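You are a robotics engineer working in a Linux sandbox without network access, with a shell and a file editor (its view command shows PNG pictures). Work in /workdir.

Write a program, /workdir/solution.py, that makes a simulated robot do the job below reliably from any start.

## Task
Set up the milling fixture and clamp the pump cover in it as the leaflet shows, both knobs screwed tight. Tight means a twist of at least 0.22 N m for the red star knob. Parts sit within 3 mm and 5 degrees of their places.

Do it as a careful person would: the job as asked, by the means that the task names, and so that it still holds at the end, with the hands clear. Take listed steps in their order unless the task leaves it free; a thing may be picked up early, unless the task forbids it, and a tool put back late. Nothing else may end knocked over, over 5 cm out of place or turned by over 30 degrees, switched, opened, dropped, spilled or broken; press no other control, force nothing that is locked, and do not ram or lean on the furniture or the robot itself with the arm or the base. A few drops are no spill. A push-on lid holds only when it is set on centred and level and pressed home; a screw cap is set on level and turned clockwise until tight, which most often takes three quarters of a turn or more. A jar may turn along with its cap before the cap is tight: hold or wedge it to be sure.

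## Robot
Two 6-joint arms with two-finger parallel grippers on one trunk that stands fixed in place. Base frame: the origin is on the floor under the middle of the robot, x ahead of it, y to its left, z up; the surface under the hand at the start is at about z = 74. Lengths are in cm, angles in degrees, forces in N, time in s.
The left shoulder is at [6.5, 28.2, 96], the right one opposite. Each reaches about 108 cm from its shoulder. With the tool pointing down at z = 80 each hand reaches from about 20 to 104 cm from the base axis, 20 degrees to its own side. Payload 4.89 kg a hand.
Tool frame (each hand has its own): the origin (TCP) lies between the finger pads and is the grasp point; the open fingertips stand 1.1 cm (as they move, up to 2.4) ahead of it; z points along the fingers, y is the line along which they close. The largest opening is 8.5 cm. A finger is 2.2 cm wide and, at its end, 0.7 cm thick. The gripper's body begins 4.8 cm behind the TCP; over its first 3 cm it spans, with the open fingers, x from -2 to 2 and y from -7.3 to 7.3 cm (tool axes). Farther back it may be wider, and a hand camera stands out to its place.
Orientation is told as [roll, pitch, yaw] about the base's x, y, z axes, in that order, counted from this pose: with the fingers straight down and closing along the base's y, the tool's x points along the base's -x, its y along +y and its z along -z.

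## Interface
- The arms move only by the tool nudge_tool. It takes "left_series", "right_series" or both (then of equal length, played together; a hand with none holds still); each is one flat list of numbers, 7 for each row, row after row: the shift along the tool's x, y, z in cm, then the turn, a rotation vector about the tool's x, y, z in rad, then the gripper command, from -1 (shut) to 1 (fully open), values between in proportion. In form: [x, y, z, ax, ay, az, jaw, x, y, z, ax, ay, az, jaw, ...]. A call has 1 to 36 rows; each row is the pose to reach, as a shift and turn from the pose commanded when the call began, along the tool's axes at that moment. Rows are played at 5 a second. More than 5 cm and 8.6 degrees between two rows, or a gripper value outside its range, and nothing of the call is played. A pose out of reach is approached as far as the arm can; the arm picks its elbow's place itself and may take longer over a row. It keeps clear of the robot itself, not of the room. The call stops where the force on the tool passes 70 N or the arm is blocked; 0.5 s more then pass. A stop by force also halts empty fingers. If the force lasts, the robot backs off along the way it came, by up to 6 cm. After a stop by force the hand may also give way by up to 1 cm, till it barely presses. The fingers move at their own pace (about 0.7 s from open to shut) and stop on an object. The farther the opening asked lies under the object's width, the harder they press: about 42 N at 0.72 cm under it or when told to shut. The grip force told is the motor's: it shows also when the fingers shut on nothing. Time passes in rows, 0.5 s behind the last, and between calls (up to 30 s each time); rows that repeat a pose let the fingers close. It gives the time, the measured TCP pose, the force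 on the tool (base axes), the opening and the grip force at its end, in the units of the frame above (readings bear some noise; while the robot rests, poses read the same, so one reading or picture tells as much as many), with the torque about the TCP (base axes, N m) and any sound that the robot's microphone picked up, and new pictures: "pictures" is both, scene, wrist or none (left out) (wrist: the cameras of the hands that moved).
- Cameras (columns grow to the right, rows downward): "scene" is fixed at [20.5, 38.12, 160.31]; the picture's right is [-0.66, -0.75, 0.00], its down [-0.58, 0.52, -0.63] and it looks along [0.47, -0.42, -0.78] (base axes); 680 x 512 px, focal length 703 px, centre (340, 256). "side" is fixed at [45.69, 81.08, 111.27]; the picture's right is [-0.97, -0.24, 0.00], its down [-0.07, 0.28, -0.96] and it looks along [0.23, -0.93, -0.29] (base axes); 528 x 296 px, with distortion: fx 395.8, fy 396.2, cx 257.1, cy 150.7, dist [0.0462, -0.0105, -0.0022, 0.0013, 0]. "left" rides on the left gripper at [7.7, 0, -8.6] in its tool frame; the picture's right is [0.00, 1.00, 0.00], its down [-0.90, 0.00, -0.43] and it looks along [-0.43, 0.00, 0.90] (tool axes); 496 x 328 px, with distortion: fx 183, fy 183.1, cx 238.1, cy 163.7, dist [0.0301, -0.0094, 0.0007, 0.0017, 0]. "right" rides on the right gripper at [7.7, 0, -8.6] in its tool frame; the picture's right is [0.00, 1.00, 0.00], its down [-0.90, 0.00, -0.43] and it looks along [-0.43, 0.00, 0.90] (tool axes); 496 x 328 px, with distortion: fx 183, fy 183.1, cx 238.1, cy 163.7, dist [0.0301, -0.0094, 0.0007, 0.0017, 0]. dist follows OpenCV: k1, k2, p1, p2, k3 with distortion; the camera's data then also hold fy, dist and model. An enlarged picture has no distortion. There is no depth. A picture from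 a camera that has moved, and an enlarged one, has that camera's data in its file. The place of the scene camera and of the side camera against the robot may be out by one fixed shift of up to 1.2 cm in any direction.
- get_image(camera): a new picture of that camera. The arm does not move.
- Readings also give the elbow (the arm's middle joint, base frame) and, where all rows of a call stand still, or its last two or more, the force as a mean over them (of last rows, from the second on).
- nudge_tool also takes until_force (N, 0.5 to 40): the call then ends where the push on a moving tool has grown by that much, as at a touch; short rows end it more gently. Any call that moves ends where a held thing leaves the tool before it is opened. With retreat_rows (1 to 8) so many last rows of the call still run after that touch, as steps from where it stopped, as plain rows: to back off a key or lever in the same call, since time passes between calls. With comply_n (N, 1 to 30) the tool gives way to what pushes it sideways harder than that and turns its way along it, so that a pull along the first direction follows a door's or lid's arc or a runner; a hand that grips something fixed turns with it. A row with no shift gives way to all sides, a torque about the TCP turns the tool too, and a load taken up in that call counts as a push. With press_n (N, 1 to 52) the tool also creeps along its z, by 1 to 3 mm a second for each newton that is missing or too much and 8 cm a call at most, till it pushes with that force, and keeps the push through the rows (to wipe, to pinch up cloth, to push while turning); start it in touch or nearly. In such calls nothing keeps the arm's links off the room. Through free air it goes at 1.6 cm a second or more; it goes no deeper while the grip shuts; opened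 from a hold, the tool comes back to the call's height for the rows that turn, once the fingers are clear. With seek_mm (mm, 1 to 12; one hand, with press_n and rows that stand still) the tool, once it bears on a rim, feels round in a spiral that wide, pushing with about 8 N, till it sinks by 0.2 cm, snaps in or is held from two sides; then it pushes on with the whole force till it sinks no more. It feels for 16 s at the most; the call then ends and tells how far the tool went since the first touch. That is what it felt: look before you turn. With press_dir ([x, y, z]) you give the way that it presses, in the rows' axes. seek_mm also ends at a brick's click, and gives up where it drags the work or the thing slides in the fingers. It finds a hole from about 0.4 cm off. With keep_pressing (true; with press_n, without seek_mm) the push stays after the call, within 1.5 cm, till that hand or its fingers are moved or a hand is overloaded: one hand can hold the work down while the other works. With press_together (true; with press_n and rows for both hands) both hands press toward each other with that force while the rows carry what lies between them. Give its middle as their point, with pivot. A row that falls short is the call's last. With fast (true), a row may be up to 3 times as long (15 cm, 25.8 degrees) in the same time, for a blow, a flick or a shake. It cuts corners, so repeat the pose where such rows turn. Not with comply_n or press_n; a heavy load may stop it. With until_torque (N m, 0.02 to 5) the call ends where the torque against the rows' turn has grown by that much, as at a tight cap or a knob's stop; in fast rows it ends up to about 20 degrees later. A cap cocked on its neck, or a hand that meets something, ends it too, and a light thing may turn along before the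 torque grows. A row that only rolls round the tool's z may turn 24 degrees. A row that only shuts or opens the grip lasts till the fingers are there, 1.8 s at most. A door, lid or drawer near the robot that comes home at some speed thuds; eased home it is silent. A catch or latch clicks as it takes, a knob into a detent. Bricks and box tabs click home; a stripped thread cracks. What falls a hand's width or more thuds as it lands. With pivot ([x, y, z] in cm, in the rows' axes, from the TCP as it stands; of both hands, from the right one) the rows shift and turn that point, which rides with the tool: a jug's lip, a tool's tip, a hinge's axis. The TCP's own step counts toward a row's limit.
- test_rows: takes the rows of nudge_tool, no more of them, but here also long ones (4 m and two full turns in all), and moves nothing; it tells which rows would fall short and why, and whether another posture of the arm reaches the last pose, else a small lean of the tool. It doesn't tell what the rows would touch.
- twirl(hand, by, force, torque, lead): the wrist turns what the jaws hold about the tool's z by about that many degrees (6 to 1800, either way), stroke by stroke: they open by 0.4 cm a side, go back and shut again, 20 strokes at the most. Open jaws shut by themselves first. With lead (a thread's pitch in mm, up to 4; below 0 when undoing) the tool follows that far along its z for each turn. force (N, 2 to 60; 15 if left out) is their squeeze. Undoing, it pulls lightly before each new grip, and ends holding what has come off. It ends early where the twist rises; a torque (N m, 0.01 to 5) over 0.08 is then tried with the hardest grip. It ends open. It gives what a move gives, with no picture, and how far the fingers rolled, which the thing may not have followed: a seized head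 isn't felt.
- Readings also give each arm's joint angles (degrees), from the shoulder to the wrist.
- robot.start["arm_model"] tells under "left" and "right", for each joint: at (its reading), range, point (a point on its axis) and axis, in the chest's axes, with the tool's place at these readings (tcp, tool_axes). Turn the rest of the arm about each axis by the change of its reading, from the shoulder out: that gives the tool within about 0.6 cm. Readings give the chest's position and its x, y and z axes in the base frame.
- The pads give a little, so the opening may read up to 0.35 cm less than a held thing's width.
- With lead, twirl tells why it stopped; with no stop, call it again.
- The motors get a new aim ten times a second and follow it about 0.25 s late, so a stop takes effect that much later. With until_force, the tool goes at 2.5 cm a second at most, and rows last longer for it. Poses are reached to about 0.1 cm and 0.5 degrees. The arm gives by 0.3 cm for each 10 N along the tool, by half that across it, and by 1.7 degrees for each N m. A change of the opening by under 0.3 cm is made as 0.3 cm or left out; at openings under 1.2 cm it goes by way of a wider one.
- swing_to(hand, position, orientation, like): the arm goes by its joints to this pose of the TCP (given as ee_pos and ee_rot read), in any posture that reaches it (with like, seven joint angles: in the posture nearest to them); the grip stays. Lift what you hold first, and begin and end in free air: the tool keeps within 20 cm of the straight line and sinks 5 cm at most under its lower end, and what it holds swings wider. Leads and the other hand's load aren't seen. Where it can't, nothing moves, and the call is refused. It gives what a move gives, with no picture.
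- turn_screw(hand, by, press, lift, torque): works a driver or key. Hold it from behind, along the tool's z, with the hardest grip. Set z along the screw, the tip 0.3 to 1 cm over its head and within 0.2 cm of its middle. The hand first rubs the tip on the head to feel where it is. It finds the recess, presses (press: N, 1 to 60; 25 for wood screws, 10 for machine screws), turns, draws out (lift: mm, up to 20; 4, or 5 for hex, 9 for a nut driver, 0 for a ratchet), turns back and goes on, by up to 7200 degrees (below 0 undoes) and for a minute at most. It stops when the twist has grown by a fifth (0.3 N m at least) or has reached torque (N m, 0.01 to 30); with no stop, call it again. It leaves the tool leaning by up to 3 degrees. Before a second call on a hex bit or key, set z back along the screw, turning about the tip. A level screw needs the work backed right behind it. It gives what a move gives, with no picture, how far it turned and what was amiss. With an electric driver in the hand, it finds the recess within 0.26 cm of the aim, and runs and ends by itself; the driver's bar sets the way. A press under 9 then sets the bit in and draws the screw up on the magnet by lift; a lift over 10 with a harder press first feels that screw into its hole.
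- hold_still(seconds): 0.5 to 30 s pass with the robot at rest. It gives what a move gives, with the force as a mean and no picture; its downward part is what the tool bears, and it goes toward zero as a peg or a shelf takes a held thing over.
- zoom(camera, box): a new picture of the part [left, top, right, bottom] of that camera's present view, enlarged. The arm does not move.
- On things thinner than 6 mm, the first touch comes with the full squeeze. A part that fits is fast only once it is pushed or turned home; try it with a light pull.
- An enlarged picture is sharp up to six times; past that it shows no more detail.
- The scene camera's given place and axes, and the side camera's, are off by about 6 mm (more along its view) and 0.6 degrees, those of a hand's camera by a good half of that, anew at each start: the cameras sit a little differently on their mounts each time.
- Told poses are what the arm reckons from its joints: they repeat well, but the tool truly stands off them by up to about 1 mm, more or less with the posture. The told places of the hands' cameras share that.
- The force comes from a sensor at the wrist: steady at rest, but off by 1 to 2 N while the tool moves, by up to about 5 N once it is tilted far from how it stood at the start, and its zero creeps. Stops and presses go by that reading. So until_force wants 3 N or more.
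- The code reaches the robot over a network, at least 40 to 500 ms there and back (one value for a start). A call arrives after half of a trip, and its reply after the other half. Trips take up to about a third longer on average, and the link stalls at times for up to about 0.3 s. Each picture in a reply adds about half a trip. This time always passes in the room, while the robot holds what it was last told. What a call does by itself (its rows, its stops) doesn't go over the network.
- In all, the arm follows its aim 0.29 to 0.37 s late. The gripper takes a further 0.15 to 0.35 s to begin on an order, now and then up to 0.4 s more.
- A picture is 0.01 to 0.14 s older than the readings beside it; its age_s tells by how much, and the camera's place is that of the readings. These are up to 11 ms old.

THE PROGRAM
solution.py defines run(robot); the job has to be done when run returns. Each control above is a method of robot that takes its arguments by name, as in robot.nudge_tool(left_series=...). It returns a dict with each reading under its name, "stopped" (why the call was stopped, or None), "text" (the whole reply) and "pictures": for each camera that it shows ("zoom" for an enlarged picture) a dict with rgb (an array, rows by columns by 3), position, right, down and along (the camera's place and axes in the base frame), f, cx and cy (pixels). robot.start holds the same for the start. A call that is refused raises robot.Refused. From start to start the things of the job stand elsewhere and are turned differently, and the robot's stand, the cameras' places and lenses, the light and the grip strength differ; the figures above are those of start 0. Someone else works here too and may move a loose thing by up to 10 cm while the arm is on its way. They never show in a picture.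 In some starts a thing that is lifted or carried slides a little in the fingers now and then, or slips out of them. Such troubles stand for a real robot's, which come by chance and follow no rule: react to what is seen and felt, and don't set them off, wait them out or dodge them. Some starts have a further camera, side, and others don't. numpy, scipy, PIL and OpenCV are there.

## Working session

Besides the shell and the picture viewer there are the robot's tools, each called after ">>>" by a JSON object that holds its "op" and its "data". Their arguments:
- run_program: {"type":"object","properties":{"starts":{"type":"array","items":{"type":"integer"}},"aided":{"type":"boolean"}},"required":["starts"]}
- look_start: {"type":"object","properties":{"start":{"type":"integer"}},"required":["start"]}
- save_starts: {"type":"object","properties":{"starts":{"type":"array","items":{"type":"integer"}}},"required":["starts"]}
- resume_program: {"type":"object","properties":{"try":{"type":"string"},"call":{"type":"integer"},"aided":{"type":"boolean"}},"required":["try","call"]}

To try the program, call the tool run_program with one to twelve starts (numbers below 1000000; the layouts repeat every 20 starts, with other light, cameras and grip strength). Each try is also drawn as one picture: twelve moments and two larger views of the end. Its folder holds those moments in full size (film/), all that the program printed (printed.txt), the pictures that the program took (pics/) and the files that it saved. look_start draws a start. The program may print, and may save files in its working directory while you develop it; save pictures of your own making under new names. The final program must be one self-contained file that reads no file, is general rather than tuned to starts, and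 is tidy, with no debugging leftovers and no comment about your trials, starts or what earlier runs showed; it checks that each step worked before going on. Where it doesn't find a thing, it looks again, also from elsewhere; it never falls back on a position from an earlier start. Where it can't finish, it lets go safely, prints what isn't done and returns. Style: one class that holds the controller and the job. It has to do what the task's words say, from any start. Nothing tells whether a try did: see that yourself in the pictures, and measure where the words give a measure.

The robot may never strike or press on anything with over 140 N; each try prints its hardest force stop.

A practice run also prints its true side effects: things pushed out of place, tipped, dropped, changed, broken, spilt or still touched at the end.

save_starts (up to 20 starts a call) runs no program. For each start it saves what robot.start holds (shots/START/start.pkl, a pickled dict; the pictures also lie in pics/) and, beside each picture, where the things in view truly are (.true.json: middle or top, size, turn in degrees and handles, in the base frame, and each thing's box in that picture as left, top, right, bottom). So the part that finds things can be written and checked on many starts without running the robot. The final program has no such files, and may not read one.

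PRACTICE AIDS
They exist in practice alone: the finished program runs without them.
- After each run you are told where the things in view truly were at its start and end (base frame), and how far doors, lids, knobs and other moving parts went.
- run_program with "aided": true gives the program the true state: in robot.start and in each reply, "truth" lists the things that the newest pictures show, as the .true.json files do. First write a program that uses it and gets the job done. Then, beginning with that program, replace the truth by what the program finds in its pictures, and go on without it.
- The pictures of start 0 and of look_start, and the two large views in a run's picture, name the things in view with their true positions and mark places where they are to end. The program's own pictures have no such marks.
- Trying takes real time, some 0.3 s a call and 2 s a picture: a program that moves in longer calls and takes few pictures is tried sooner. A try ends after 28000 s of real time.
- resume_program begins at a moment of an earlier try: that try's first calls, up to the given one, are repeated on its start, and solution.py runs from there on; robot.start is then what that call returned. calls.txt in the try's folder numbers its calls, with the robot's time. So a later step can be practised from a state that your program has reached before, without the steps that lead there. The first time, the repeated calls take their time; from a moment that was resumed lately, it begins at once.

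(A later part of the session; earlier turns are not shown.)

```bash
cd /workdir && cat src/a_head.py src/b_shapes.py src/c_fit.py
```

```text
"""Set up the milling fixture and clamp the pump cover in it, as the leaflet shows.

Lengths are in cm, angles in degrees, forces in N. Poses are 4 x 4 matrices. A part's frame has its
origin in the middle of its foot and z up; the plate's frame has its origin in the middle of its top,
x along the row of holes and y away from the red stripe.
"""
import collections
import contextlib
import functools
import itertools
import math
from types import SimpleNamespace

import cv2
import numpy as np
from scipy.ndimage import gaussian_filter1d, maximum_filter1d
from scipy.optimize import least_squares
from scipy.spatial import ConvexHull
from scipy.spatial.transform import Rotation


# ---------------------------------------------------------------- poses

def frame(rotation, position):
    pose = np.eye(4)
    pose[:3, :3], pose[:3, 3] = rotation, position
    return pose


def shift(x, y, z):
    return frame(np.eye(3), (x, y, z))


def turn(axis, degrees):
    return frame(Rotation.from_euler(axis, degrees, degrees=True).as_matrix(), 0)


def apply(pose, points):
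    return np.asarray(points, float) @ pose[:3, :3].T + pose[:3, 3]


def inverse(pose):
    return frame(pose[:3, :3].T, -pose[:3, :3].T @ pose[:3, 3])


def twisted(pose, twist, pivot=(0, 0, 0)):
    """The pose shifted by twist[:3] and turned about the pivot by the rotation vector twist[3:] (rad)."""
    rotation = Rotation.from_rotvec(twist[3:]).as_matrix()
    return frame(rotation, twist[:3] + pivot - rotation @ pivot) @ pose


def unit(vectors):
    return vectors / (np.linalg.norm(vectors, axis=-1, keepdims=True) + 1e-12)


def wrap(angle, period=360):
    return (angle + period / 2) % period - period / 2


def tilt_of(pose):
    return math.degrees(math.acos(np.clip(pose[2, 2], -1, 1)))


def yaw_of(pose):
    return math.degrees(math.atan2(pose[1, 0], pose[0, 0]))


# ---------------------------------------------------------------- shapes of the things

def circle(radius, z, x=0.0, y=0.0, lobes=0.0, count=40):
    angle = np.arange(count) * 2 * np.pi / count
    radius = radius - lobes * np.cos(5 * angle)
    return np.c_[x + radius * np.cos(angle), y + radius * np.sin(angle), np.full(count, z)]


def oblong(x0, x1, y0, y1, z):
    return np.array([[x0, y0, z], [x1, y0, z], [x1, y1, z], [x0, y1, z]], float)


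def turned(*profile):
    return np.array([circle(radius, z) for z, radius in profile])


def block(x0, x1, y0, y1, z0, z1):
    return np.array([oblong(x0, x1, y0, y1, z0), oblong(x0, x1, y0, y1, z1)])


def solid_edges(rings):
    """Rows of (start, end, normal of one face, normal of the other, is it a crease) of stacked rings."""
    after = np.roll(rings, -1, axis=1)
    walls = unit(np.cross(after[1:] - rings[:-1], rings[1:] - after[:-1]))
    cap = np.tile([0.0, 0.0, 1.0], (1, rings.shape[1], 1))
    groups = ((rings, after, np.concatenate([-cap, walls]), np.concatenate([walls, cap])),
              (rings[:-1], rings[1:], np.roll(walls, 1, axis=1), walls))
    edges = np.concatenate([np.concatenate(group, -1).reshape(-1, 12) for group in groups])
    crease = ((edges[:, 6:9] * edges[:, 9:]).sum(1) < 0.5) | (edges[:, 11] > 0.999)
    return np.c_[edges, crease]


def mark_edges(ring):
    """The same rows for a line drawn on the top face or, at z = 0, on the bottom face."""
    normal = np.tile([0, 0, -1 if ring[0, 2] == 0 else 1], (len(ring), 1))
    return np.c_[ring, np.roll(ring, -1, axis=0), normal, normal, np.ones(len(ring))]


def shape(name, colour, solids, marks=(), rests=(), period=360, spacing=0.25, **more):
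    """A thing made of convex solids, with its edges cut into short pieces.

    rests: the turns that bring it into the other poses in which it can lie on a table.
    period: the turn about its z after which it looks the same; 0 for a round thing.
    area: the least and the most that it shows of its colour from above (cm2).
    width, grip, inset: how wide it is between the fingers, where (x, z) they take it, and how far
    their tips go past that place.
    """
    groups = [solid_edges(rings) for rings in solids] + [mark_edges(ring) for ring in marks]
    edges = np.concatenate(groups)
    owner = np.concatenate([np.full(len(group), k if k < len(solids) else -1) for k, group in enumerate(groups)])
    run = edges[:, 3:6] - edges[:, :3]
    length = np.linalg.norm(run, axis=1)
    pieces = np.ceil(length / spacing).astype(int)
    index = np.repeat(np.arange(len(edges)), pieces)
    along = np.concatenate([(np.arange(n) + 0.5) / n for n in pieces])
    corners = [rings.reshape(-1, 3) for rings in solids]
    every = np.concatenate(corners)
    centre = np.array([0, 0, (every[:, 2].min() + every[:, 2].max()) / 2])
    return SimpleNamespace(
        name=name, colour=colour, period=period, rests=[np.eye(4), *rests], solids=corners, corners=every,
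        centre=centre, radius=np.linalg.norm(every - centre, axis=1).max(), height=every[:, 2].max(),
        planes=[np.unique(ConvexHull(c).equations.round(4), axis=0) for c in corners],
        points=edges[index, :3] + run[index] * along[:, None], runs=(run / pieces[:, None])[index],
        faces=edges[index, 6:12].reshape(-1, 2, 3), crease=edges[index, 12] > 0, owner=owner[index], **more)


def tilts(axis, *angles):
    return [turn(axis, angle) for angle in angles]


def slot(z):
    ring = circle(0.475, z)
    ring[:, 0] += -0.42 + 0.19 * np.sign(ring[:, 0])
    return ring


SPIGOT = turned((0, 0.4), (0.1, 0.5), (1.4, 0.5))
COLLAR = turned((1.4, 1.0), (2.52, 1.0), (2.6, 0.92))
PAD = shape("rest pad", "black", [SPIGOT, turned((1.4, 1.2), (2.92, 1.2), (3.0, 1.12))],
            rests=tilts("y", 62, 90, 180), period=0, area=(2.3, 18), width=2.4, grip=(0, 2.2), inset=0.62)
POST = shape("heel post", "grey", [SPIGOT, turned((1.4, 0.9), (4.5, 0.9), (4.58, 0.82))],
             rests=tilts("y", 90, 180), period=0, area=(0.7, 18), width=1.8, grip=(0, 3.0), inset=1.2)
LARGE_PIN = shape("large pin", "yellow", [SPIGOT, COLLAR, turned((2.6, 0.6), (4.1, 0.6), (4.6, 0.38))],
                  rests=tilts("y", 69, 90, 105), period=0, area=(1, 15), width=2.0, grip=(0, 2.0), inset=0.45)
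SMALL_PIN = shape("small pin", "blue", [SPIGOT, COLLAR, turned((2.6, 0.4), (4.1, 0.4), (4.6, 0.18))],
                  rests=tilts("y", 69, 90, 111), period=0, area=(1, 15), width=2.0, grip=(0, 2.0), inset=0.45)
WASHER = shape("washer", "yellow", [turned((0, 1.09), (0.06, 1.15), (0.72, 1.15), (0.78, 1.09))],
               [circle(0.52, 0), circle(0.52, 0.78)], rests=tilts("y", 90), period=0,
               area=(1, 15), width=2.3, grip=(0, 0.4), inset=0.27)
STAR = np.array([circle(1.69 * k, z, lobes=0.195 * k, count=60) for z, k in ((1.2, 1), (2.18, 1), (2.36, 0.9))])
KNOB = shape("star knob", "red", [turned((0, 0.85), (1.2, 0.95)), STAR],
             [circle(0.43, 0), circle(0.43, 2.36), circle(0.55, 2.36)], rests=tilts("y", 58, 90, 180), period=72,
             area=(2.5, 30), width=3.45, grip=(0, 1.75), inset=0.95)
BEVELLED = np.array([oblong(x, 3.73, -1.18, 1.18, z) for x, z in ((-3.73, 0), (-3.73, 0.5), (-2.2, 1.2))])
STRAP = shape("strap", "black", [BEVELLED], [slot(0), slot(1.2)], rests=tilts("x", 90, -90, 180) + tilts("y", 90),
              area=(2.3, 50), width=2.4, grip=(-0.4, 0.6), inset=0.42)
COVER_HOLES = [(0.61, -2.0, -0.8), (0.415, 2.2, 0.9), (0.75, 0.1, 0),
               *[(0.235, x, y) for x in (-5.75, 5.75) for y in (-1.78, 1.78)]]
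COVER = shape("pump cover", "grey", [block(-6.5, 6.5, -2.5, 2.5, 0, 1.6)],
              [circle(r, z, x, y, count=20) for r, x, y in COVER_HOLES for z in (0, 1.6)],
              rests=tilts("x", 90, -90, 180) + tilts("y", 90, -90), spacing=0.4,
              area=(20, 110), width=5.0, grip=(0, 0.8), inset=0.6)
STAND = shape("pin stand", "grey", [block(-7, 7, -4.6, 4.6, 0, 2.1)], period=180, spacing=0.5, area=(70, 250))
LUMP = shape("unknown thing", "grey", [turned((0, 1.8), (4.0, 1.8))], period=0)
KINDS = (STAND, COVER, STRAP, KNOB, PAD, POST, WASHER, LARGE_PIN, SMALL_PIN)

PLATE_HEIGHT, STUD_HEIGHT, STUD = 3.4, 6.05, 8.6
BUSHES = [(-11.8, 0), (-5.4, 0), (-2.0, -0.8), (2.2, 0.9), (5.4, 0), (11.8, 0)]
STRIPE = oblong(-13.6, 13.6, -5.85, -5.3, 1e-3)
BUSH_ROW = shape("bushes", "black", [turned((0, 0.75), (1e-3, 0.75)) + (x, y, 0) for x, y in BUSHES])
PLATE = shape("plate", "grey", [block(-14.2, 14.2, -6.2, 6.2, 0, 1e-3)],
              [STRIPE, *[circle(0.75, 1e-3, x, y) for x, y in BUSHES]], spacing=0.6)
FIXTURE = shape("fixture", "black",
                [block(-16, 16, -7.6, 7.6, -PLATE_HEIGHT, -2.2), block(-14.2, 14.2, -6.2, 6.2, -2.2, 0),
                 *[block(x - 0.4, x + 0.4, -0.4, 0.4, 0, STUD_HEIGHT) for x in (-STUD, STUD)],
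                 *[block(x - 0.5, x + 0.5, y - 0.5, y + 0.5, -2.2, -1.7) for x in (-15.1, 15.1) for y in (-5.2, 5.2)]])


def step(kind, x, y, z, lead_in, yaw=0):
    """A part's seat on the plate, and how far above it the part meets its hole, pins or stud."""
    return SimpleNamespace(kind=kind, seat=shift(x, y, z) @ turn("z", yaw), lead_in=lead_in,
                           name=f"{kind.name} ({'middle' if x == 0 else 'left' if x < 0 else 'right'})")


LEAFLET = (
    step(PAD, *BUSHES[1], -1.4, 1.4), step(PAD, *BUSHES[4], -1.4, 1.4),
    step(LARGE_PIN, *BUSHES[2], -1.4, 1.4), step(SMALL_PIN, *BUSHES[3], -1.4, 1.4),
    step(COVER, 0, 0, 1.6, 1.6),
    step(POST, *BUSHES[0], -1.4, 1.4), step(POST, *BUSHES[5], -1.4, 1.4),
    step(STRAP, -STUD - 0.4, 0, 3.2, 2.85, 180), step(STRAP, STUD + 0.4, 0, 3.2, 2.85),
    step(WASHER, -STUD, 0, 4.4, 1.65), step(WASHER, STUD, 0, 4.4, 1.65),
    step(KNOB, -STUD, 0, 5.2, 0.85), step(KNOB, STUD, 0, 5.2, 0.85),
)


# ---------------------------------------------------------------- fitting a shape to a picture

def project(view, points, camera=None):
    local = apply(inverse(view.camera if camera is None else camera), points)
    return view.f * local[..., :2] / np.maximum(local[..., 2:], 0.5) + view.centre


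def on_level(view, pixels, z):
    """Where the rays through the pixels meet the height z."""
    flat = (np.asarray(pixels, float) - view.centre) / view.f
    rays = flat @ view.camera[:3, :2].T + view.camera[:3, 2]
    return view.camera[:3, 3] + rays * (z - view.camera[2, 3]) / np.minimum(rays[..., 2:], -0.05)


def scale_at(view, point):
    """Pixels to a cm at this point."""
    return view.f / max(apply(inverse(view.camera), point)[2], 0.5)


def within(view, pixels, margin=0):
    return ((pixels >= margin) & (pixels <= np.array(view.image.shape[1::-1]) - 1 - margin)).all(-1)


def behind(planes, points, eye):
    """Which points the convex solid hides from the eye."""
    depth = points @ planes[:, :3].T + planes[:, 3] + 0.03
    slope = (eye - points) @ planes[:, :3].T
    cut = -depth / np.where(np.abs(slope) < 1e-9, 1e-9, slope)
    enter = np.where(slope < -1e-9, cut, 0).max(1)
    return np.where(slope < -1e-9, 1, cut).min(1) > np.maximum(enter, 0)


def outline(view, kind, pose):
    """The visible pieces of the thing's edges: points in its frame, pixels, normals and lengths."""
    eye = apply(inverse(pose), view.camera[:3, 3])
    facing = (kind.faces @ (eye - kind.points)[:, :, None])[..., 0] > 0
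    index = np.flatnonzero((facing[:, 0] != facing[:, 1]) | (facing[:, 0] & kind.crease))
    for k, planes in enumerate(kind.planes):
        index = index[(kind.owner[index] == k) | ~behind(planes, kind.points[index], eye)]
    points = apply(pose, kind.points[index])
    pixels = project(view, points)
    run = project(view, apply(pose, kind.points[index] + kind.runs[index])) - pixels
    seen = within(view, pixels, 2)
    for planes in view.blockers:
        seen &= ~behind(planes, points, view.camera[:3, 3])
    length = np.linalg.norm(run, axis=1)
    return SimpleNamespace(points=kind.points[index][seen], pixels=pixels[seen], length=length[seen],
                           normals=unit(run[seen])[:, ::-1] * (1, -1), share=length[seen].sum() / length.sum())


def edge_offsets(view, line, reach):
    """How far across each piece of the outline the nearest clear edge lies (pixels), and how clear it is."""
    steps = np.arange(-math.ceil(2 * reach) - 6, math.ceil(2 * reach) + 7) / 2
    across = line.pixels[:, None] + steps[:, None] * line.normals[:, None]
    aside = line.normals[:, None, ::-1] * (1.2, -1.2)
    profile = sum(cv2.remap(view.image, (across + k * aside).astype(np.float32), None, cv2.INTER_LINEAR,
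                            borderMode=cv2.BORDER_REPLICATE) for k in (-1, 0, 1)) / 3
    slope = np.linalg.norm(gaussian_filter1d(profile, 1.6, axis=1, order=1), axis=2) * 2
    before, here, after = slope[:, :-2], slope[:, 1:-1], slope[:, 2:]
    clear = here ** 2 / (here ** 2 + 0.012 ** 2) * ((here >= before) & (here > after) & (np.abs(steps[1:-1]) <= reach))
    best = np.argmax(clear * here ** 0.3 * np.exp(-(steps[1:-1] / reach) ** 2), axis=1)
    before, here, after, clear = (a[np.arange(len(best)), best] for a in (before, here, after, clear))
    fine = np.clip((after - before) / np.maximum(2 * here - before - after, 1e-9), -1, 1) / 4
    return steps[1:-1][best] + fine, clear


def refine(view, kind, pose, play, reach=0.4, axes=np.eye(3)):
    """Pull the pose onto the picture's edges.

    play: how far it is likely to be off, along (cm) and about (degrees) the given axes.
    """
    play = np.r_[play[:3], np.radians(play[3:])]
    basis = np.kron(np.eye(2), axes) * play
    pivot = apply(pose, kind.centre)
    scale = scale_at(view, pivot)
    state = np.zeros(6)
    for span in np.geomspace(max(reach * scale, 2.5), 2.0, 7):
        now = twisted(pose, basis @ state, pivot)
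        line = outline(view, kind, now)
        if len(line.points) < 12:
            break
        offset, clear = edge_offsets(view, line, span)
        moved = [project(view, apply(twisted(pose, basis @ (state + step), pivot), line.points))
                 for step in np.eye(6) * 0.01]
        jacobian = (((np.array(moved) - line.pixels) * line.normals).sum(2) / 0.01).T
        step = np.zeros(6)
        for _ in range(4):
            weight = clear * line.length / scale / (1 + ((offset - jacobian @ step) / (0.35 * span)) ** 2)
            weight = weight / (0.5 + 0.1 * span) ** 2
            step = np.linalg.solve(jacobian.T * weight @ jacobian + np.eye(6), jacobian.T * weight @ offset - state)
        state += step
    return twisted(pose, basis @ state, pivot)


def support(view, kind, pose):
    """The share of the thing's outline that lies on edges of the picture."""
    line = outline(view, kind, pose)
    if len(line.points) < 12:
        return 0.0
    slack = 0.7 + 0.02 * scale_at(view, apply(pose, kind.centre))
    offset, clear = edge_offsets(view, line, 1.5 * slack)
    return float(np.average(clear * np.exp(-0.5 * (offset / slack) ** 2), weights=line.length))
```

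```bash
cd /workdir && cat src/d_find.py src/e_room.py
```

```text
# ---------------------------------------------------------------- finding things in a picture

def ramp(value, zero, one):
    return np.clip((value - zero) / (one - zero), 0, 1)


def hues(rgb):
    """Per pixel: red and blue against green, and the brightness, as logarithms."""
    level = np.log(cv2.GaussianBlur(rgb.astype(np.float32), (0, 0), 0.8) + 4)
    return np.dstack([level[..., 0] - level[..., 1], level[..., 2] - level[..., 1], level.max(2)])


def table_hue(rgb, known=(-0.29, -0.15, 4.6)):
    hue = hues(rgb)
    green = (np.abs(hue - known) < (0.12, 0.14, 0.9)).all(2)
    return np.median(hue[green], axis=0) if green.mean() > 0.08 else np.array(known)


def colour_maps(rgb, table):
    """Per pixel, from 0 to 1, how much it looks like each colour of the parts, and like the table."""
    a, b, light = np.moveaxis((hues(rgb) - table).astype(np.float32), 2, 0)
    red = ramp(a + 0.4 * b, 0.5, 0.75)
    yellow = ramp(b - 0.5 * a, -0.15, -0.4) * (1 - red)
    blue = ramp(b - a, 0.35, 0.65) * ramp(light, -0.9, -0.6)
    plain = 1 - np.maximum.reduce([red, yellow, blue])
    neutral, dark = ramp(a, 0.05, 0.19), ramp(light, -0.6, -0.9)
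    return {"red": red, "yellow": yellow, "blue": blue, "green": plain * (1 - neutral) * (1 - dark),
            "grey": plain * neutral * ramp(light, -0.6, -0.3),
            "black": plain * np.maximum(neutral * ramp(light, 0.25, -0.05), dark)}


def paint(view, solids):
    """The pixels that the convex solids (corners in the base frame) cover."""
    canvas = np.zeros(view.image.shape[:2], np.uint8)
    for corners in solids:
        pixels = np.round(project(view, corners) * 8).astype(np.int32)
        cv2.fillConvexPoly(canvas, cv2.convexHull(pixels), 1, shift=3)
    return canvas > 0


def silhouette(view, kind, pose):
    return paint(view, [apply(pose, corners) for corners in kind.solids])


def paint_dots(view, pixels, radius):
    canvas = np.zeros(view.image.shape[:2], bool)
    canvas[tuple(np.round(pixels).astype(int).T[::-1])] = True
    return grown(canvas, radius)


def grown(mask, pixels):
    size = 2 * int(round(abs(pixels))) + 1
    brush = cv2.getStructuringElement(cv2.MORPH_ELLIPSE, (size, size))
    return (cv2.dilate if pixels > 0 else cv2.erode)(mask.astype(np.uint8), brush) > 0


def edge_field(image):
    """Per pixel, the direction of an edge as a vector at twice its angle; its length is near 1 on a clear edge."""
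    soft = cv2.GaussianBlur(image, (0, 0), 0.7)
    dx, dy = cv2.Sobel(soft, -1, 1, 0, scale=1 / 8), cv2.Sobel(soft, -1, 0, 1, scale=1 / 8)
    xx, yy, xy = (dx * dx).sum(2), (dy * dy).sum(2), (dx * dy).sum(2)
    return np.dstack([xx - yy, 2 * xy]) / (xx + yy + 0.025 ** 2)[..., None]


def close_up(view, kind, point, radius):
    """The part of the view round a point, at a size that suits the thing, with the signs of it per pixel."""
    density = float(np.clip(26 / kind.radius, 5, 10))
    zoom = density / scale_at(view, point)
    half = int((1.2 * kind.radius + radius + 0.6) * density)
    warp = np.c_[np.eye(2) * zoom, half - zoom * project(view, point)]

    def cut(layer, border):
        layer = cv2.GaussianBlur(layer, (0, 0), 0.4 / zoom) if zoom < 0.7 else layer
        return cv2.warpAffine(layer, warp, (2 * half + 1, 2 * half + 1), borderMode=border)

    image = cut(view.image, cv2.BORDER_REPLICATE)
    edges = edge_field(image) * cut(view.lines.astype(np.float32), cv2.BORDER_CONSTANT)[..., None]
    colour = cut((view.colours[kind.colour] - 0.5) * view.open[kind.colour], cv2.BORDER_CONSTANT)
    return SimpleNamespace(image=image, camera=view.camera, f=view.f * zoom, centre=view.centre * zoom + warp[:, 2],
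                           blockers=[], signs=np.dstack([edges, colour]).astype(np.float32), density=density)


def colour_template(small, kind, pose):
    inside = silhouette(small, kind, pose)
    around = grown(inside, 0.5 * small.density) & ~inside
    return inside / max(inside.sum(), 1) - around / max(around.sum(), 1)


def slide(small, kind, pose, radius):
    """Slide the thing over its level, by up to the radius, to where it suits best: (how well, the pose)."""
    line = outline(small, kind, pose)
    template = np.zeros_like(small.signs)
    x, y = np.round(line.pixels).astype(int).T
    nx, ny = line.normals.T
    np.add.at(template[..., :2], (y, x), np.c_[nx * nx - ny * ny, 2 * nx * ny] * line.length[:, None])
    template /= max(line.length.sum(), 1)
    template[..., 2] = colour_template(small, kind, pose)
    room = int(radius * small.density) + 1
    _, best, _, place = cv2.minMaxLoc(cv2.matchTemplate(small.signs, template[room:-room, room:-room], cv2.TM_CCORR))
    middle = apply(pose, kind.centre)
    return best, shift(*(on_level(small, project(small, middle) + place - room, middle[2]) - middle)) @ pose


def quality(view, kind, pose):
    """From 0 to 1, how well the thing in this pose agrees with the picture's edges and, where they tell, colours."""
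    small, inside = close_up(view, kind, apply(pose, kind.centre), 0), silhouette(view, kind, pose)
    contrast = float((colour_template(small, kind, pose) * small.signs[..., 2]).sum())
    blends_in = (inside & view.backdrop & ~view.open[kind.colour]).sum() / max(inside.sum(), 1)
    return 0.7 * support(view, kind, pose) + 0.3 * (contrast + 0.3 * blends_in)


def resting(kind, rest, yaw, x, y, level):
    """The pose of a thing that lies on the level with its middle over (x, y)."""
    pose = turn("z", yaw) @ rest @ shift(*-kind.centre)
    return shift(x, y, level - apply(pose, kind.corners)[:, 2].min()) @ pose


FLAT = (0.5, 0.5, 0.05, 0.1, 0.1, 8)
LOOSE = (0.6, 0.6, 0.6, 10, 10, 10)


def sighting(view, kind, pose):
    return SimpleNamespace(kind=kind, pose=pose, quality=quality(view, kind, pose), middle=apply(pose, kind.centre))


def best_of(sightings):
    """The sighting that suits best; an upright one wins a near tie."""
    return max(sightings, key=lambda seen: seen.quality + 0.04 * (seen.pose[2, 2] > 0.999))


def recognise(view, kind, pixel, level, radius):
    """The best sighting of a thing that rests on the level, near this pixel."""
    small = close_up(view, kind, on_level(view, pixel, level + 1), radius)
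    found = []
    for rest in kind.rests:
        span = kind.period if abs(rest[2, 2]) > 0.99 else 360
        height = apply(resting(kind, rest, 0, 0, 0, level), kind.centre)[2]
        x, y, _ = on_level(view, pixel, height)
        trials = [slide(small, kind, resting(kind, rest, yaw, x, y, level), radius)
                  for yaw in np.arange(0, max(span, 1), min(15, 28 / kind.radius))]
        trials.sort(key=lambda trial: -trial[0])
        other_ways = [t for t in trials if abs(wrap(yaw_of(t[1] @ inverse(trials[0][1])))) > 90]
        for _, pose in trials[:1] + other_ways[:1]:
            found.append(sighting(view, kind, refine(view, kind, pose, FLAT, 0.3)))
        if best_of(found).quality > 0.8:
            break
    return best_of(found)


def plate_in(view, guess, radius):
    """A sighting of the plate that goes by this picture alone: first by the bushes, then by all its lines."""
    small = close_up(view, BUSH_ROW, guess[:3, 3], radius)
    ray = view.camera[:3, 3] - guess[:3, 3]
    trials = [slide(small, BUSH_ROW, shift(*ray * nearer) @ guess, radius) for nearer in np.arange(-0.09, 0.1, 0.015)]
    pose = refine(view, BUSH_ROW, max(trials, key=lambda trial: trial[0])[1], (0.3, 0.3, 0.3, 0.3, 0.3, 2), 0.4)
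    return sighting(view, PLATE, refine(view, PLATE, pose, (0.2, 0.2, 0.2, 0.5, 0.5, 0.5), 0.15))


def stripe_in(view, z):
    """The plate's pose as far as its red stripe tells it, or None."""
    red = (view.colours["red"] > 0.3) & ~view.fingers
    count, labels = cv2.connectedComponents(grown(red, 1).astype(np.uint8))
    for label in range(1, count):
        points = on_level(view, np.argwhere((labels == label) & red)[:, ::-1], z)[:, :2]
        middle, size, angle = cv2.minAreaRect(points.astype(np.float32))
        if 23 < max(size) < 32 and min(size) < 2:
            angle += 90 * (size[0] < size[1])
            ways = [plate_in(view, shift(*middle, z) @ turn("z", angle + flip) @ shift(*-STRIPE.mean(0)), 2)
                    for flip in (0, 180)]
            pose = max(ways, key=lambda seen: seen.quality).pose
            if support(view, PLATE, pose) > 0.6:
                return shift(*on_level(view, project(view, pose[:3, 3]), z)) @ turn("z", yaw_of(pose))
    return None


def fit_camera(views, plate):
    """The camera's error on its mount and the plate's pose that best explain the views, and the misfit (pixels)."""
    matches = []
    for view, pose in views:
        line = outline(view, PLATE, pose)
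        offset, clear = edge_offsets(view, line, 2.5)
        matches.append((view, line, line.pixels + offset[:, None] * line.normals, clear))

    def solution(x):
        return twisted(np.eye(4), x[:6]), twisted(plate, x[6:] * (1, 1, 1, 0, 0, 1), plate[:3, 3])

    def misfit(x):
        error, pose = solution(x)
        return np.concatenate([
            ((project(view, apply(pose, line.points), view.camera @ error) - found) * line.normals).sum(1) * clear
            for view, line, found, clear in matches] + [x[9:11]])

    result = least_squares(misfit, np.zeros(12), loss="soft_l1", f_scale=0.5, x_scale="jac")
    return *solution(result.x), float(np.median(np.abs(result.fun)))


def largest_patch(mask):
    count, labels, stats, _ = cv2.connectedComponentsWithStats(mask.astype(np.uint8), connectivity=4)
    return labels == 1 + np.argmax(stats[1:, cv2.CC_STAT_AREA]) if count > 1 else mask

# ---------------------------------------------------------------- the hand and the room round it

HANDS = {"left": 1, "right": -1}
SHOULDERS = {hand: np.array([6.0, 42.0 * side, 96.0]) for hand, side in HANDS.items()}
ARM_LENGTH, WRIST_OFFSET, WRIST_LINK, HAND_LENGTH = 81.2, 13.3, 10.0, 24.2
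DOWN = np.diag([-1.0, 1.0, -1.0, 1.0])
HAND_BOXES = np.array([(-2, 2, -7.3, 7.3, -9.9, -4.3), (-5.3, 3.8, -3.8, 3.8, -20, -8.2),
                       (3.8, 8.7, -1.4, 1.4, -11.6, -8.2), (8.7, 9.7, -1.4, 1.4, -11.6, -9.2)])
MAP_CORNER, MAP_CELL, MAP_SIZE = np.array([10.0, -85.0]), 0.2, (600, 850)
MAP_GRID = np.stack(np.meshgrid(*map(np.arange, MAP_SIZE), indexing="ij"), -1) * MAP_CELL + MAP_CORNER
GAPS = (0.15, 0.4, 0.8, 1.5)
STEEPEST = 55


def tool_pose(position, angles):
    """The tool's pose from its position and its roll, pitch and yaw."""
    return frame(Rotation.from_euler("xyz", angles, degrees=True).as_matrix(), position) @ DOWN


def bearing(hand, position):
    """The direction in which the arm stretches to this place; the wrist's range lies evenly about it."""
    x, y = position[:2] - SHOULDERS[hand][:2]
    return math.degrees(math.atan2(y, x) + HANDS[hand] * math.asin(min(WRIST_OFFSET / math.hypot(x, y), 1)))


def wrist_of(hand, tool):
    """The wrist's outer and inner end, and the level directions along and across the arm."""
    outer = apply(tool, (0, 0, -HAND_LENGTH))
    along, across = turn("z", bearing(hand, outer))[:3, :2].T
    return outer, outer + WRIST_LINK * unit(np.cross(across, tool[:3, 2])), along, across


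def overreach(hand, tool):
    """How far the pose lies beyond the arm's reach; below 0, how much there is to spare."""
    _, inner, along, _ = wrist_of(hand, tool)
    arm = inner - SHOULDERS[hand]
    return arm @ along - math.sqrt(ARM_LENGTH ** 2 - arm[2] ** 2)


def drawn_in(hand, tool):
    """The pose, drawn toward the shoulder as far as it is out of reach."""
    return shift(*-wrist_of(hand, tool)[2] * max(overreach(hand, tool), 0)) @ tool


def tool_angles(hand, tool):
    """Roll, pitch and yaw, with the yaw in the wrist's range."""
    roll, pitch, yaw = Rotation.from_matrix((tool @ DOWN)[:3, :3]).as_euler("xyz", degrees=True)
    middle = bearing(hand, tool[:3, 3])
    return np.array([roll, pitch, middle + wrap(yaw - middle)])


def wrist_turn(hand, tool):
    return abs(tool_angles(hand, tool)[2] - bearing(hand, tool[:3, 3]))


def lean_of(tool):
    return 180 - tilt_of(tool)


def line_of(hand, start, goal, stride):
    """Poses from the start to the goal, a row apart."""
    a, b = (np.r_[pose[:3, 3], tool_angles(hand, pose)] for pose in (start, goal))
    count = math.ceil(max(np.linalg.norm((b - a)[:3]) / stride, np.abs(b - a)[3:].sum() / 8, 1))
    return [tool_pose(between[:3], between[3:]) for between in np.linspace(a, b, count + 1)[1:]]


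def fingertip(opening):
    """How far the fingertips stand ahead of the TCP."""
    return float(np.interp(opening, (0, 1.8, 2.4, 3.5, 5, 6, 8.5), (2.38, 2.42, 2.38, 2.28, 2.05, 1.87, 1.08)))


def finger_boxes(opening):
    """Rows of (x0, x1, y0, y1, z0, z1) in the tool's frame: tip, finger and knuckle, of each side."""
    y, z = opening / 2, fingertip(opening)
    side = np.array([(-1.1, 1.1, y, y + 0.7, z - 0.65, z), (-1.1, 1.1, y, y + 1.35, z - 4.2, z - 0.65),
                     (-1.45, 1.45, y + 0.1, y + 3.4, -4.8, z - 4.0)])
    return np.r_[side, side[:, [0, 1, 3, 2, 4, 5]] * (1, 1, -1, -1, 1, 1)]


def box_points(box, spacing):
    """Points all over the faces of a box."""
    bounds = np.reshape(box, (3, 2))
    grid = np.meshgrid(*[np.linspace(a, b, math.ceil((b - a) / spacing) + 1) for a, b in bounds])
    points = np.stack(grid, -1).reshape(-1, 3)
    return points[(points[:, :, None] == bounds).any((1, 2))]


@functools.lru_cache(maxsize=None)
def gripper_points(opening):
    return np.concatenate([box_points(box, 0.55) for box in finger_boxes(opening)]
                          + [box_points(box, 1.0) for box in HAND_BOXES])


def arm_points(hand, tool, opening):
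    """Points on the gripper and the wrist; all but the fingers' are lowered, for a margin."""
    local = gripper_points(round(opening, 1))
    gripper = apply(tool, local) - np.outer(local[:, 2] < -2.5, (0, 0, 0.5))
    outer, inner, _, across = wrist_of(hand, tool)
    middles = np.array([outer, *[inner + HANDS[hand] * across * WRIST_OFFSET * share for share in (0, 0.5, 1)]])
    return np.r_[gripper, (middles[:, None] + np.r_[circle(6, -3, count=24), circle(3, -6, count=12)]).reshape(-1, 3)]


def cells(points):
    index = np.round((points[..., :2] - MAP_CORNER) / MAP_CELL).astype(int)
    return np.clip(index[..., 0], 0, MAP_SIZE[0] - 1), np.clip(index[..., 1], 0, MAP_SIZE[1] - 1)


def height_map(ground, things):
    """The ground with each (kind, pose) on it; a solid counts up to its top all over its footprint."""
    heights = ground.copy()
    solids = [apply(pose, corners) for kind, pose in things for corners in kind.solids]
    for corners in sorted(solids, key=lambda c: c[:, 2].max()):
        footprint = cv2.convexHull(np.stack(cells(corners)[::-1], 1).astype(np.int32))
        cv2.fillConvexPoly(heights, footprint, float(corners[:, 2].max()))
    return np.maximum(heights, ground)


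def mapped(view, mask, z):
    """The cells of the map that show in the mask at the height z."""
    pixels = project(view, np.dstack([MAP_GRID, np.full(MAP_SIZE, z)])).astype(np.float32)
    return cv2.remap(mask.astype(np.uint8), pixels, None, cv2.INTER_NEAREST) > 0


def widened(heights, gap):
    size = 2 * math.ceil(gap / MAP_CELL) + 1
    return cv2.dilate(heights, cv2.getStructuringElement(cv2.MORPH_ELLIPSE, (size, size)))


def clearance(room, points):
    """The widest of GAPS that the points keep sideways from all that reaches their height, or 0."""
    index = cells(points)
    return max((gap for gap in GAPS if (points[:, 2] - room[gap][index]).min() > 0.06), default=0)


# ---------------------------------------------------------------- grips

def make_grip(kind, hold, width, pitch, cost, purpose, roll=0.0):
    """hold: the part's pose in the tool's frame. pitch, roll: the tool's, for setting the part down.

    purpose: to "fit" the part straight away, to "turn" it toward upright, or just to "move" it.
    """
    return SimpleNamespace(kind=kind, hold=hold, width=width, pitch=pitch, roll=roll, cost=cost, purpose=purpose)


def hold_on(kind, spin, lean, inset, aside=0.0, along=0.0):
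    """A part's pose in the tool's frame. The fingers close square to its z, leaning about that line."""
    x, z = kind.grip
    return inverse(shift(x + along, 0, z) @ turn("z", spin) @ turn("y", lean) @ DOWN
                   @ shift(-aside, 0, inset - fingertip(kind.width)))


def level_spin(kind, pose):
    """For a round thing, the spin at which the fingers close along a level line."""
    return 0 if kind.period else math.degrees(math.atan2(pose[2, 1], pose[2, 0]))


def laid_down(grip):
    """The tool's pose that brings the part down to the origin, or as near as the hand lets it."""
    tool, local = tool_pose(0, (grip.roll, grip.pitch, 0)), gripper_points(round(grip.width, 1))
    hand = (apply(tool, local)[:, 2] - 0.8 * (local[:, 2] < -2.5)).min() - 0.12
    part = apply(tool @ grip.hold, grip.kind.corners)[:, 2].min()
    return shift(*-apply(tool @ grip.hold, grip.kind.centre)[:2], -min(part, hand)) @ tool


def fitting_grips(kind, pose):
    spins = {0: range(0, 360, 15), 72: range(18, 378, 36), 360: (0, 180)}[kind.period]
    places = (0, 1.2, -1.2, 2.2) if kind.period == 360 else (0,)
    for spin, along, less, lean in itertools.product(spins, places, (0, 0.2), (0, 12, -12)):
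        if tilt_of(pose) < 35 and kind.inset - less > 0.2 and (lean == 0 or kind.grip[1] > 1):
            hold = hold_on(kind, spin + level_spin(kind, pose), lean, kind.inset - less - abs(lean) / 50, 0, along)
            yield make_grip(kind, hold, kind.width, lean, 0.2 * abs(along) + 2 * less + abs(lean) / 20, "fit")


def turning_grips(kind, pose):
    """Grips in which the wrist can stand a fallen part up, or bring an upturned one half the way."""
    spins = {0: range(0, 360, 30), 72: range(0, 360, 18), 360: (0, 180)}[kind.period]
    for spin, lean in itertools.product(np.add(spins, level_spin(kind, pose)), range(-180, 180, 5)):
        tool = pose @ turn("z", spin) @ turn("y", lean) @ DOWN
        halfway = tilt_of(pose) > 100 and abs(lean) > STEEPEST
        pitch = min((wrap(lean - 90), wrap(lean + 90)), key=abs) if halfway else lean
        if tilt_of(pose) < 10 or abs(tool[2, 1]) > 0.25 or max(lean_of(tool), abs(pitch)) > STEEPEST + 1:
            continue
        for inset, aside in itertools.product((0.3, 0.55, 0.8), (0, 0.6, -0.6)):
            cost = 2 + 2 * halfway + 0.6 * (0.8 - inset) + 0.2 * abs(aside) + 3 * abs(tool[2, 1])
            grip = make_grip(kind, hold_on(kind, spin, lean, inset, aside), kind.width, pitch, cost, "turn")
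            laid = laid_down(grip) @ grip.hold
            may_sink = 0.6 * (kind.period < 360) if halfway else 1.2 * (kind.height < 2)
            nose_down = kind is STRAP and laid[2, 0] > 0.5
            if apply(laid, kind.corners)[:, 2].min() < may_sink + 0.01 and not nose_down:
                yield grip


def moving_grips(kind, pose):
    """Grips on any two opposite sides of a part, to lift it out of a tight place, or to tip it off its long edge."""
    points, middle = apply(pose, kind.points), apply(pose, kind.centre)
    low, high = points[:, 2].min() + 0.2, points[:, 2].max() - 0.6
    if kind.period < 360 and abs(pose[2, 2]) > 0.98:
        yaws = range(0, 180, 15)
    else:
        axes = pose[:3, :3].T if kind.period == 360 else [pose[:3, 2], unit(np.cross(pose[:3, 2], (0, 0, 1)))]
        yaws = [math.degrees(math.atan2(-axis[0], axis[1])) for axis in axes if abs(axis[2]) < 0.2]
    tips = {max(z, low) for z in (low, middle[2] - 0.5, high - 0.6, high)}
    for yaw, flip, pitch, tip in itertools.product(yaws, (0, 180), (0, 20, -20), tips):
        for aside in np.linspace(-1, 1, 2 * int(kind.radius / 0.4) + 3) * (kind.radius + 0.1):
            between = tool_pose((*middle[:2], tip), (0, pitch, yaw + flip)) @ shift(aside, 0, 0)
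            x, y, z = apply(inverse(between), points).T
            firm, near = (y[(np.abs(x) < 1.1 + margin) & (z < margin)] for margin in (-0.35, 0.25))
            if len(firm) > 5 and z.min() > -6 and 0.7 < np.ptp(firm) < 7.5 and np.ptp(near) < np.ptp(firm) + 0.15:
                tool = between @ shift(0, (firm.min() + firm.max()) / 2, -fingertip(np.ptp(firm)))
                hold = inverse(tool) @ pose
                roll = 40 * hold[1, 2] if kind.period == 360 and pitch == 0 else 0
                cost = 5 + 0.3 * abs(aside) + 0.5 / np.ptp(firm) + 0.3 * abs(tip - middle[2] + 0.6) - abs(roll) / 20
                yield make_grip(kind, hold, float(np.ptp(firm)), pitch, cost, "move", roll)


def pressing_poses(kind, pose):
    """Poses in which the shut fingertips bear on a part from above, the highest and most central first."""
    points, middle, found = apply(pose, kind.points), apply(pose, kind.centre), []
    offsets = np.linspace(-0.8, 0.8, 9) * kind.radius
    for pitch, yaw, dx, dy in itertools.product((0, 25, -25), range(0, 360, 30), offsets, offsets):
        tool = tool_pose(middle + (dx, dy, 0), (0, pitch, yaw))
        x, y, z = apply(inverse(tool), points).T
        firm, near = (z[(np.abs(x) < 1.1 + margin) & (np.abs(y) < 0.7 + margin)] for margin in (-0.35, 0.15))
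        if len(firm) > 3 and firm.min() < near.min() + 0.2:
            tool = tool @ shift(0, 0, near.min() - fingertip(0))
            found.append((near.min() + 0.4 * math.hypot(dx, dy) + abs(pitch) / 10, tool))
    return [tool for _, tool in sorted(found, key=lambda pair: pair[0])]
```

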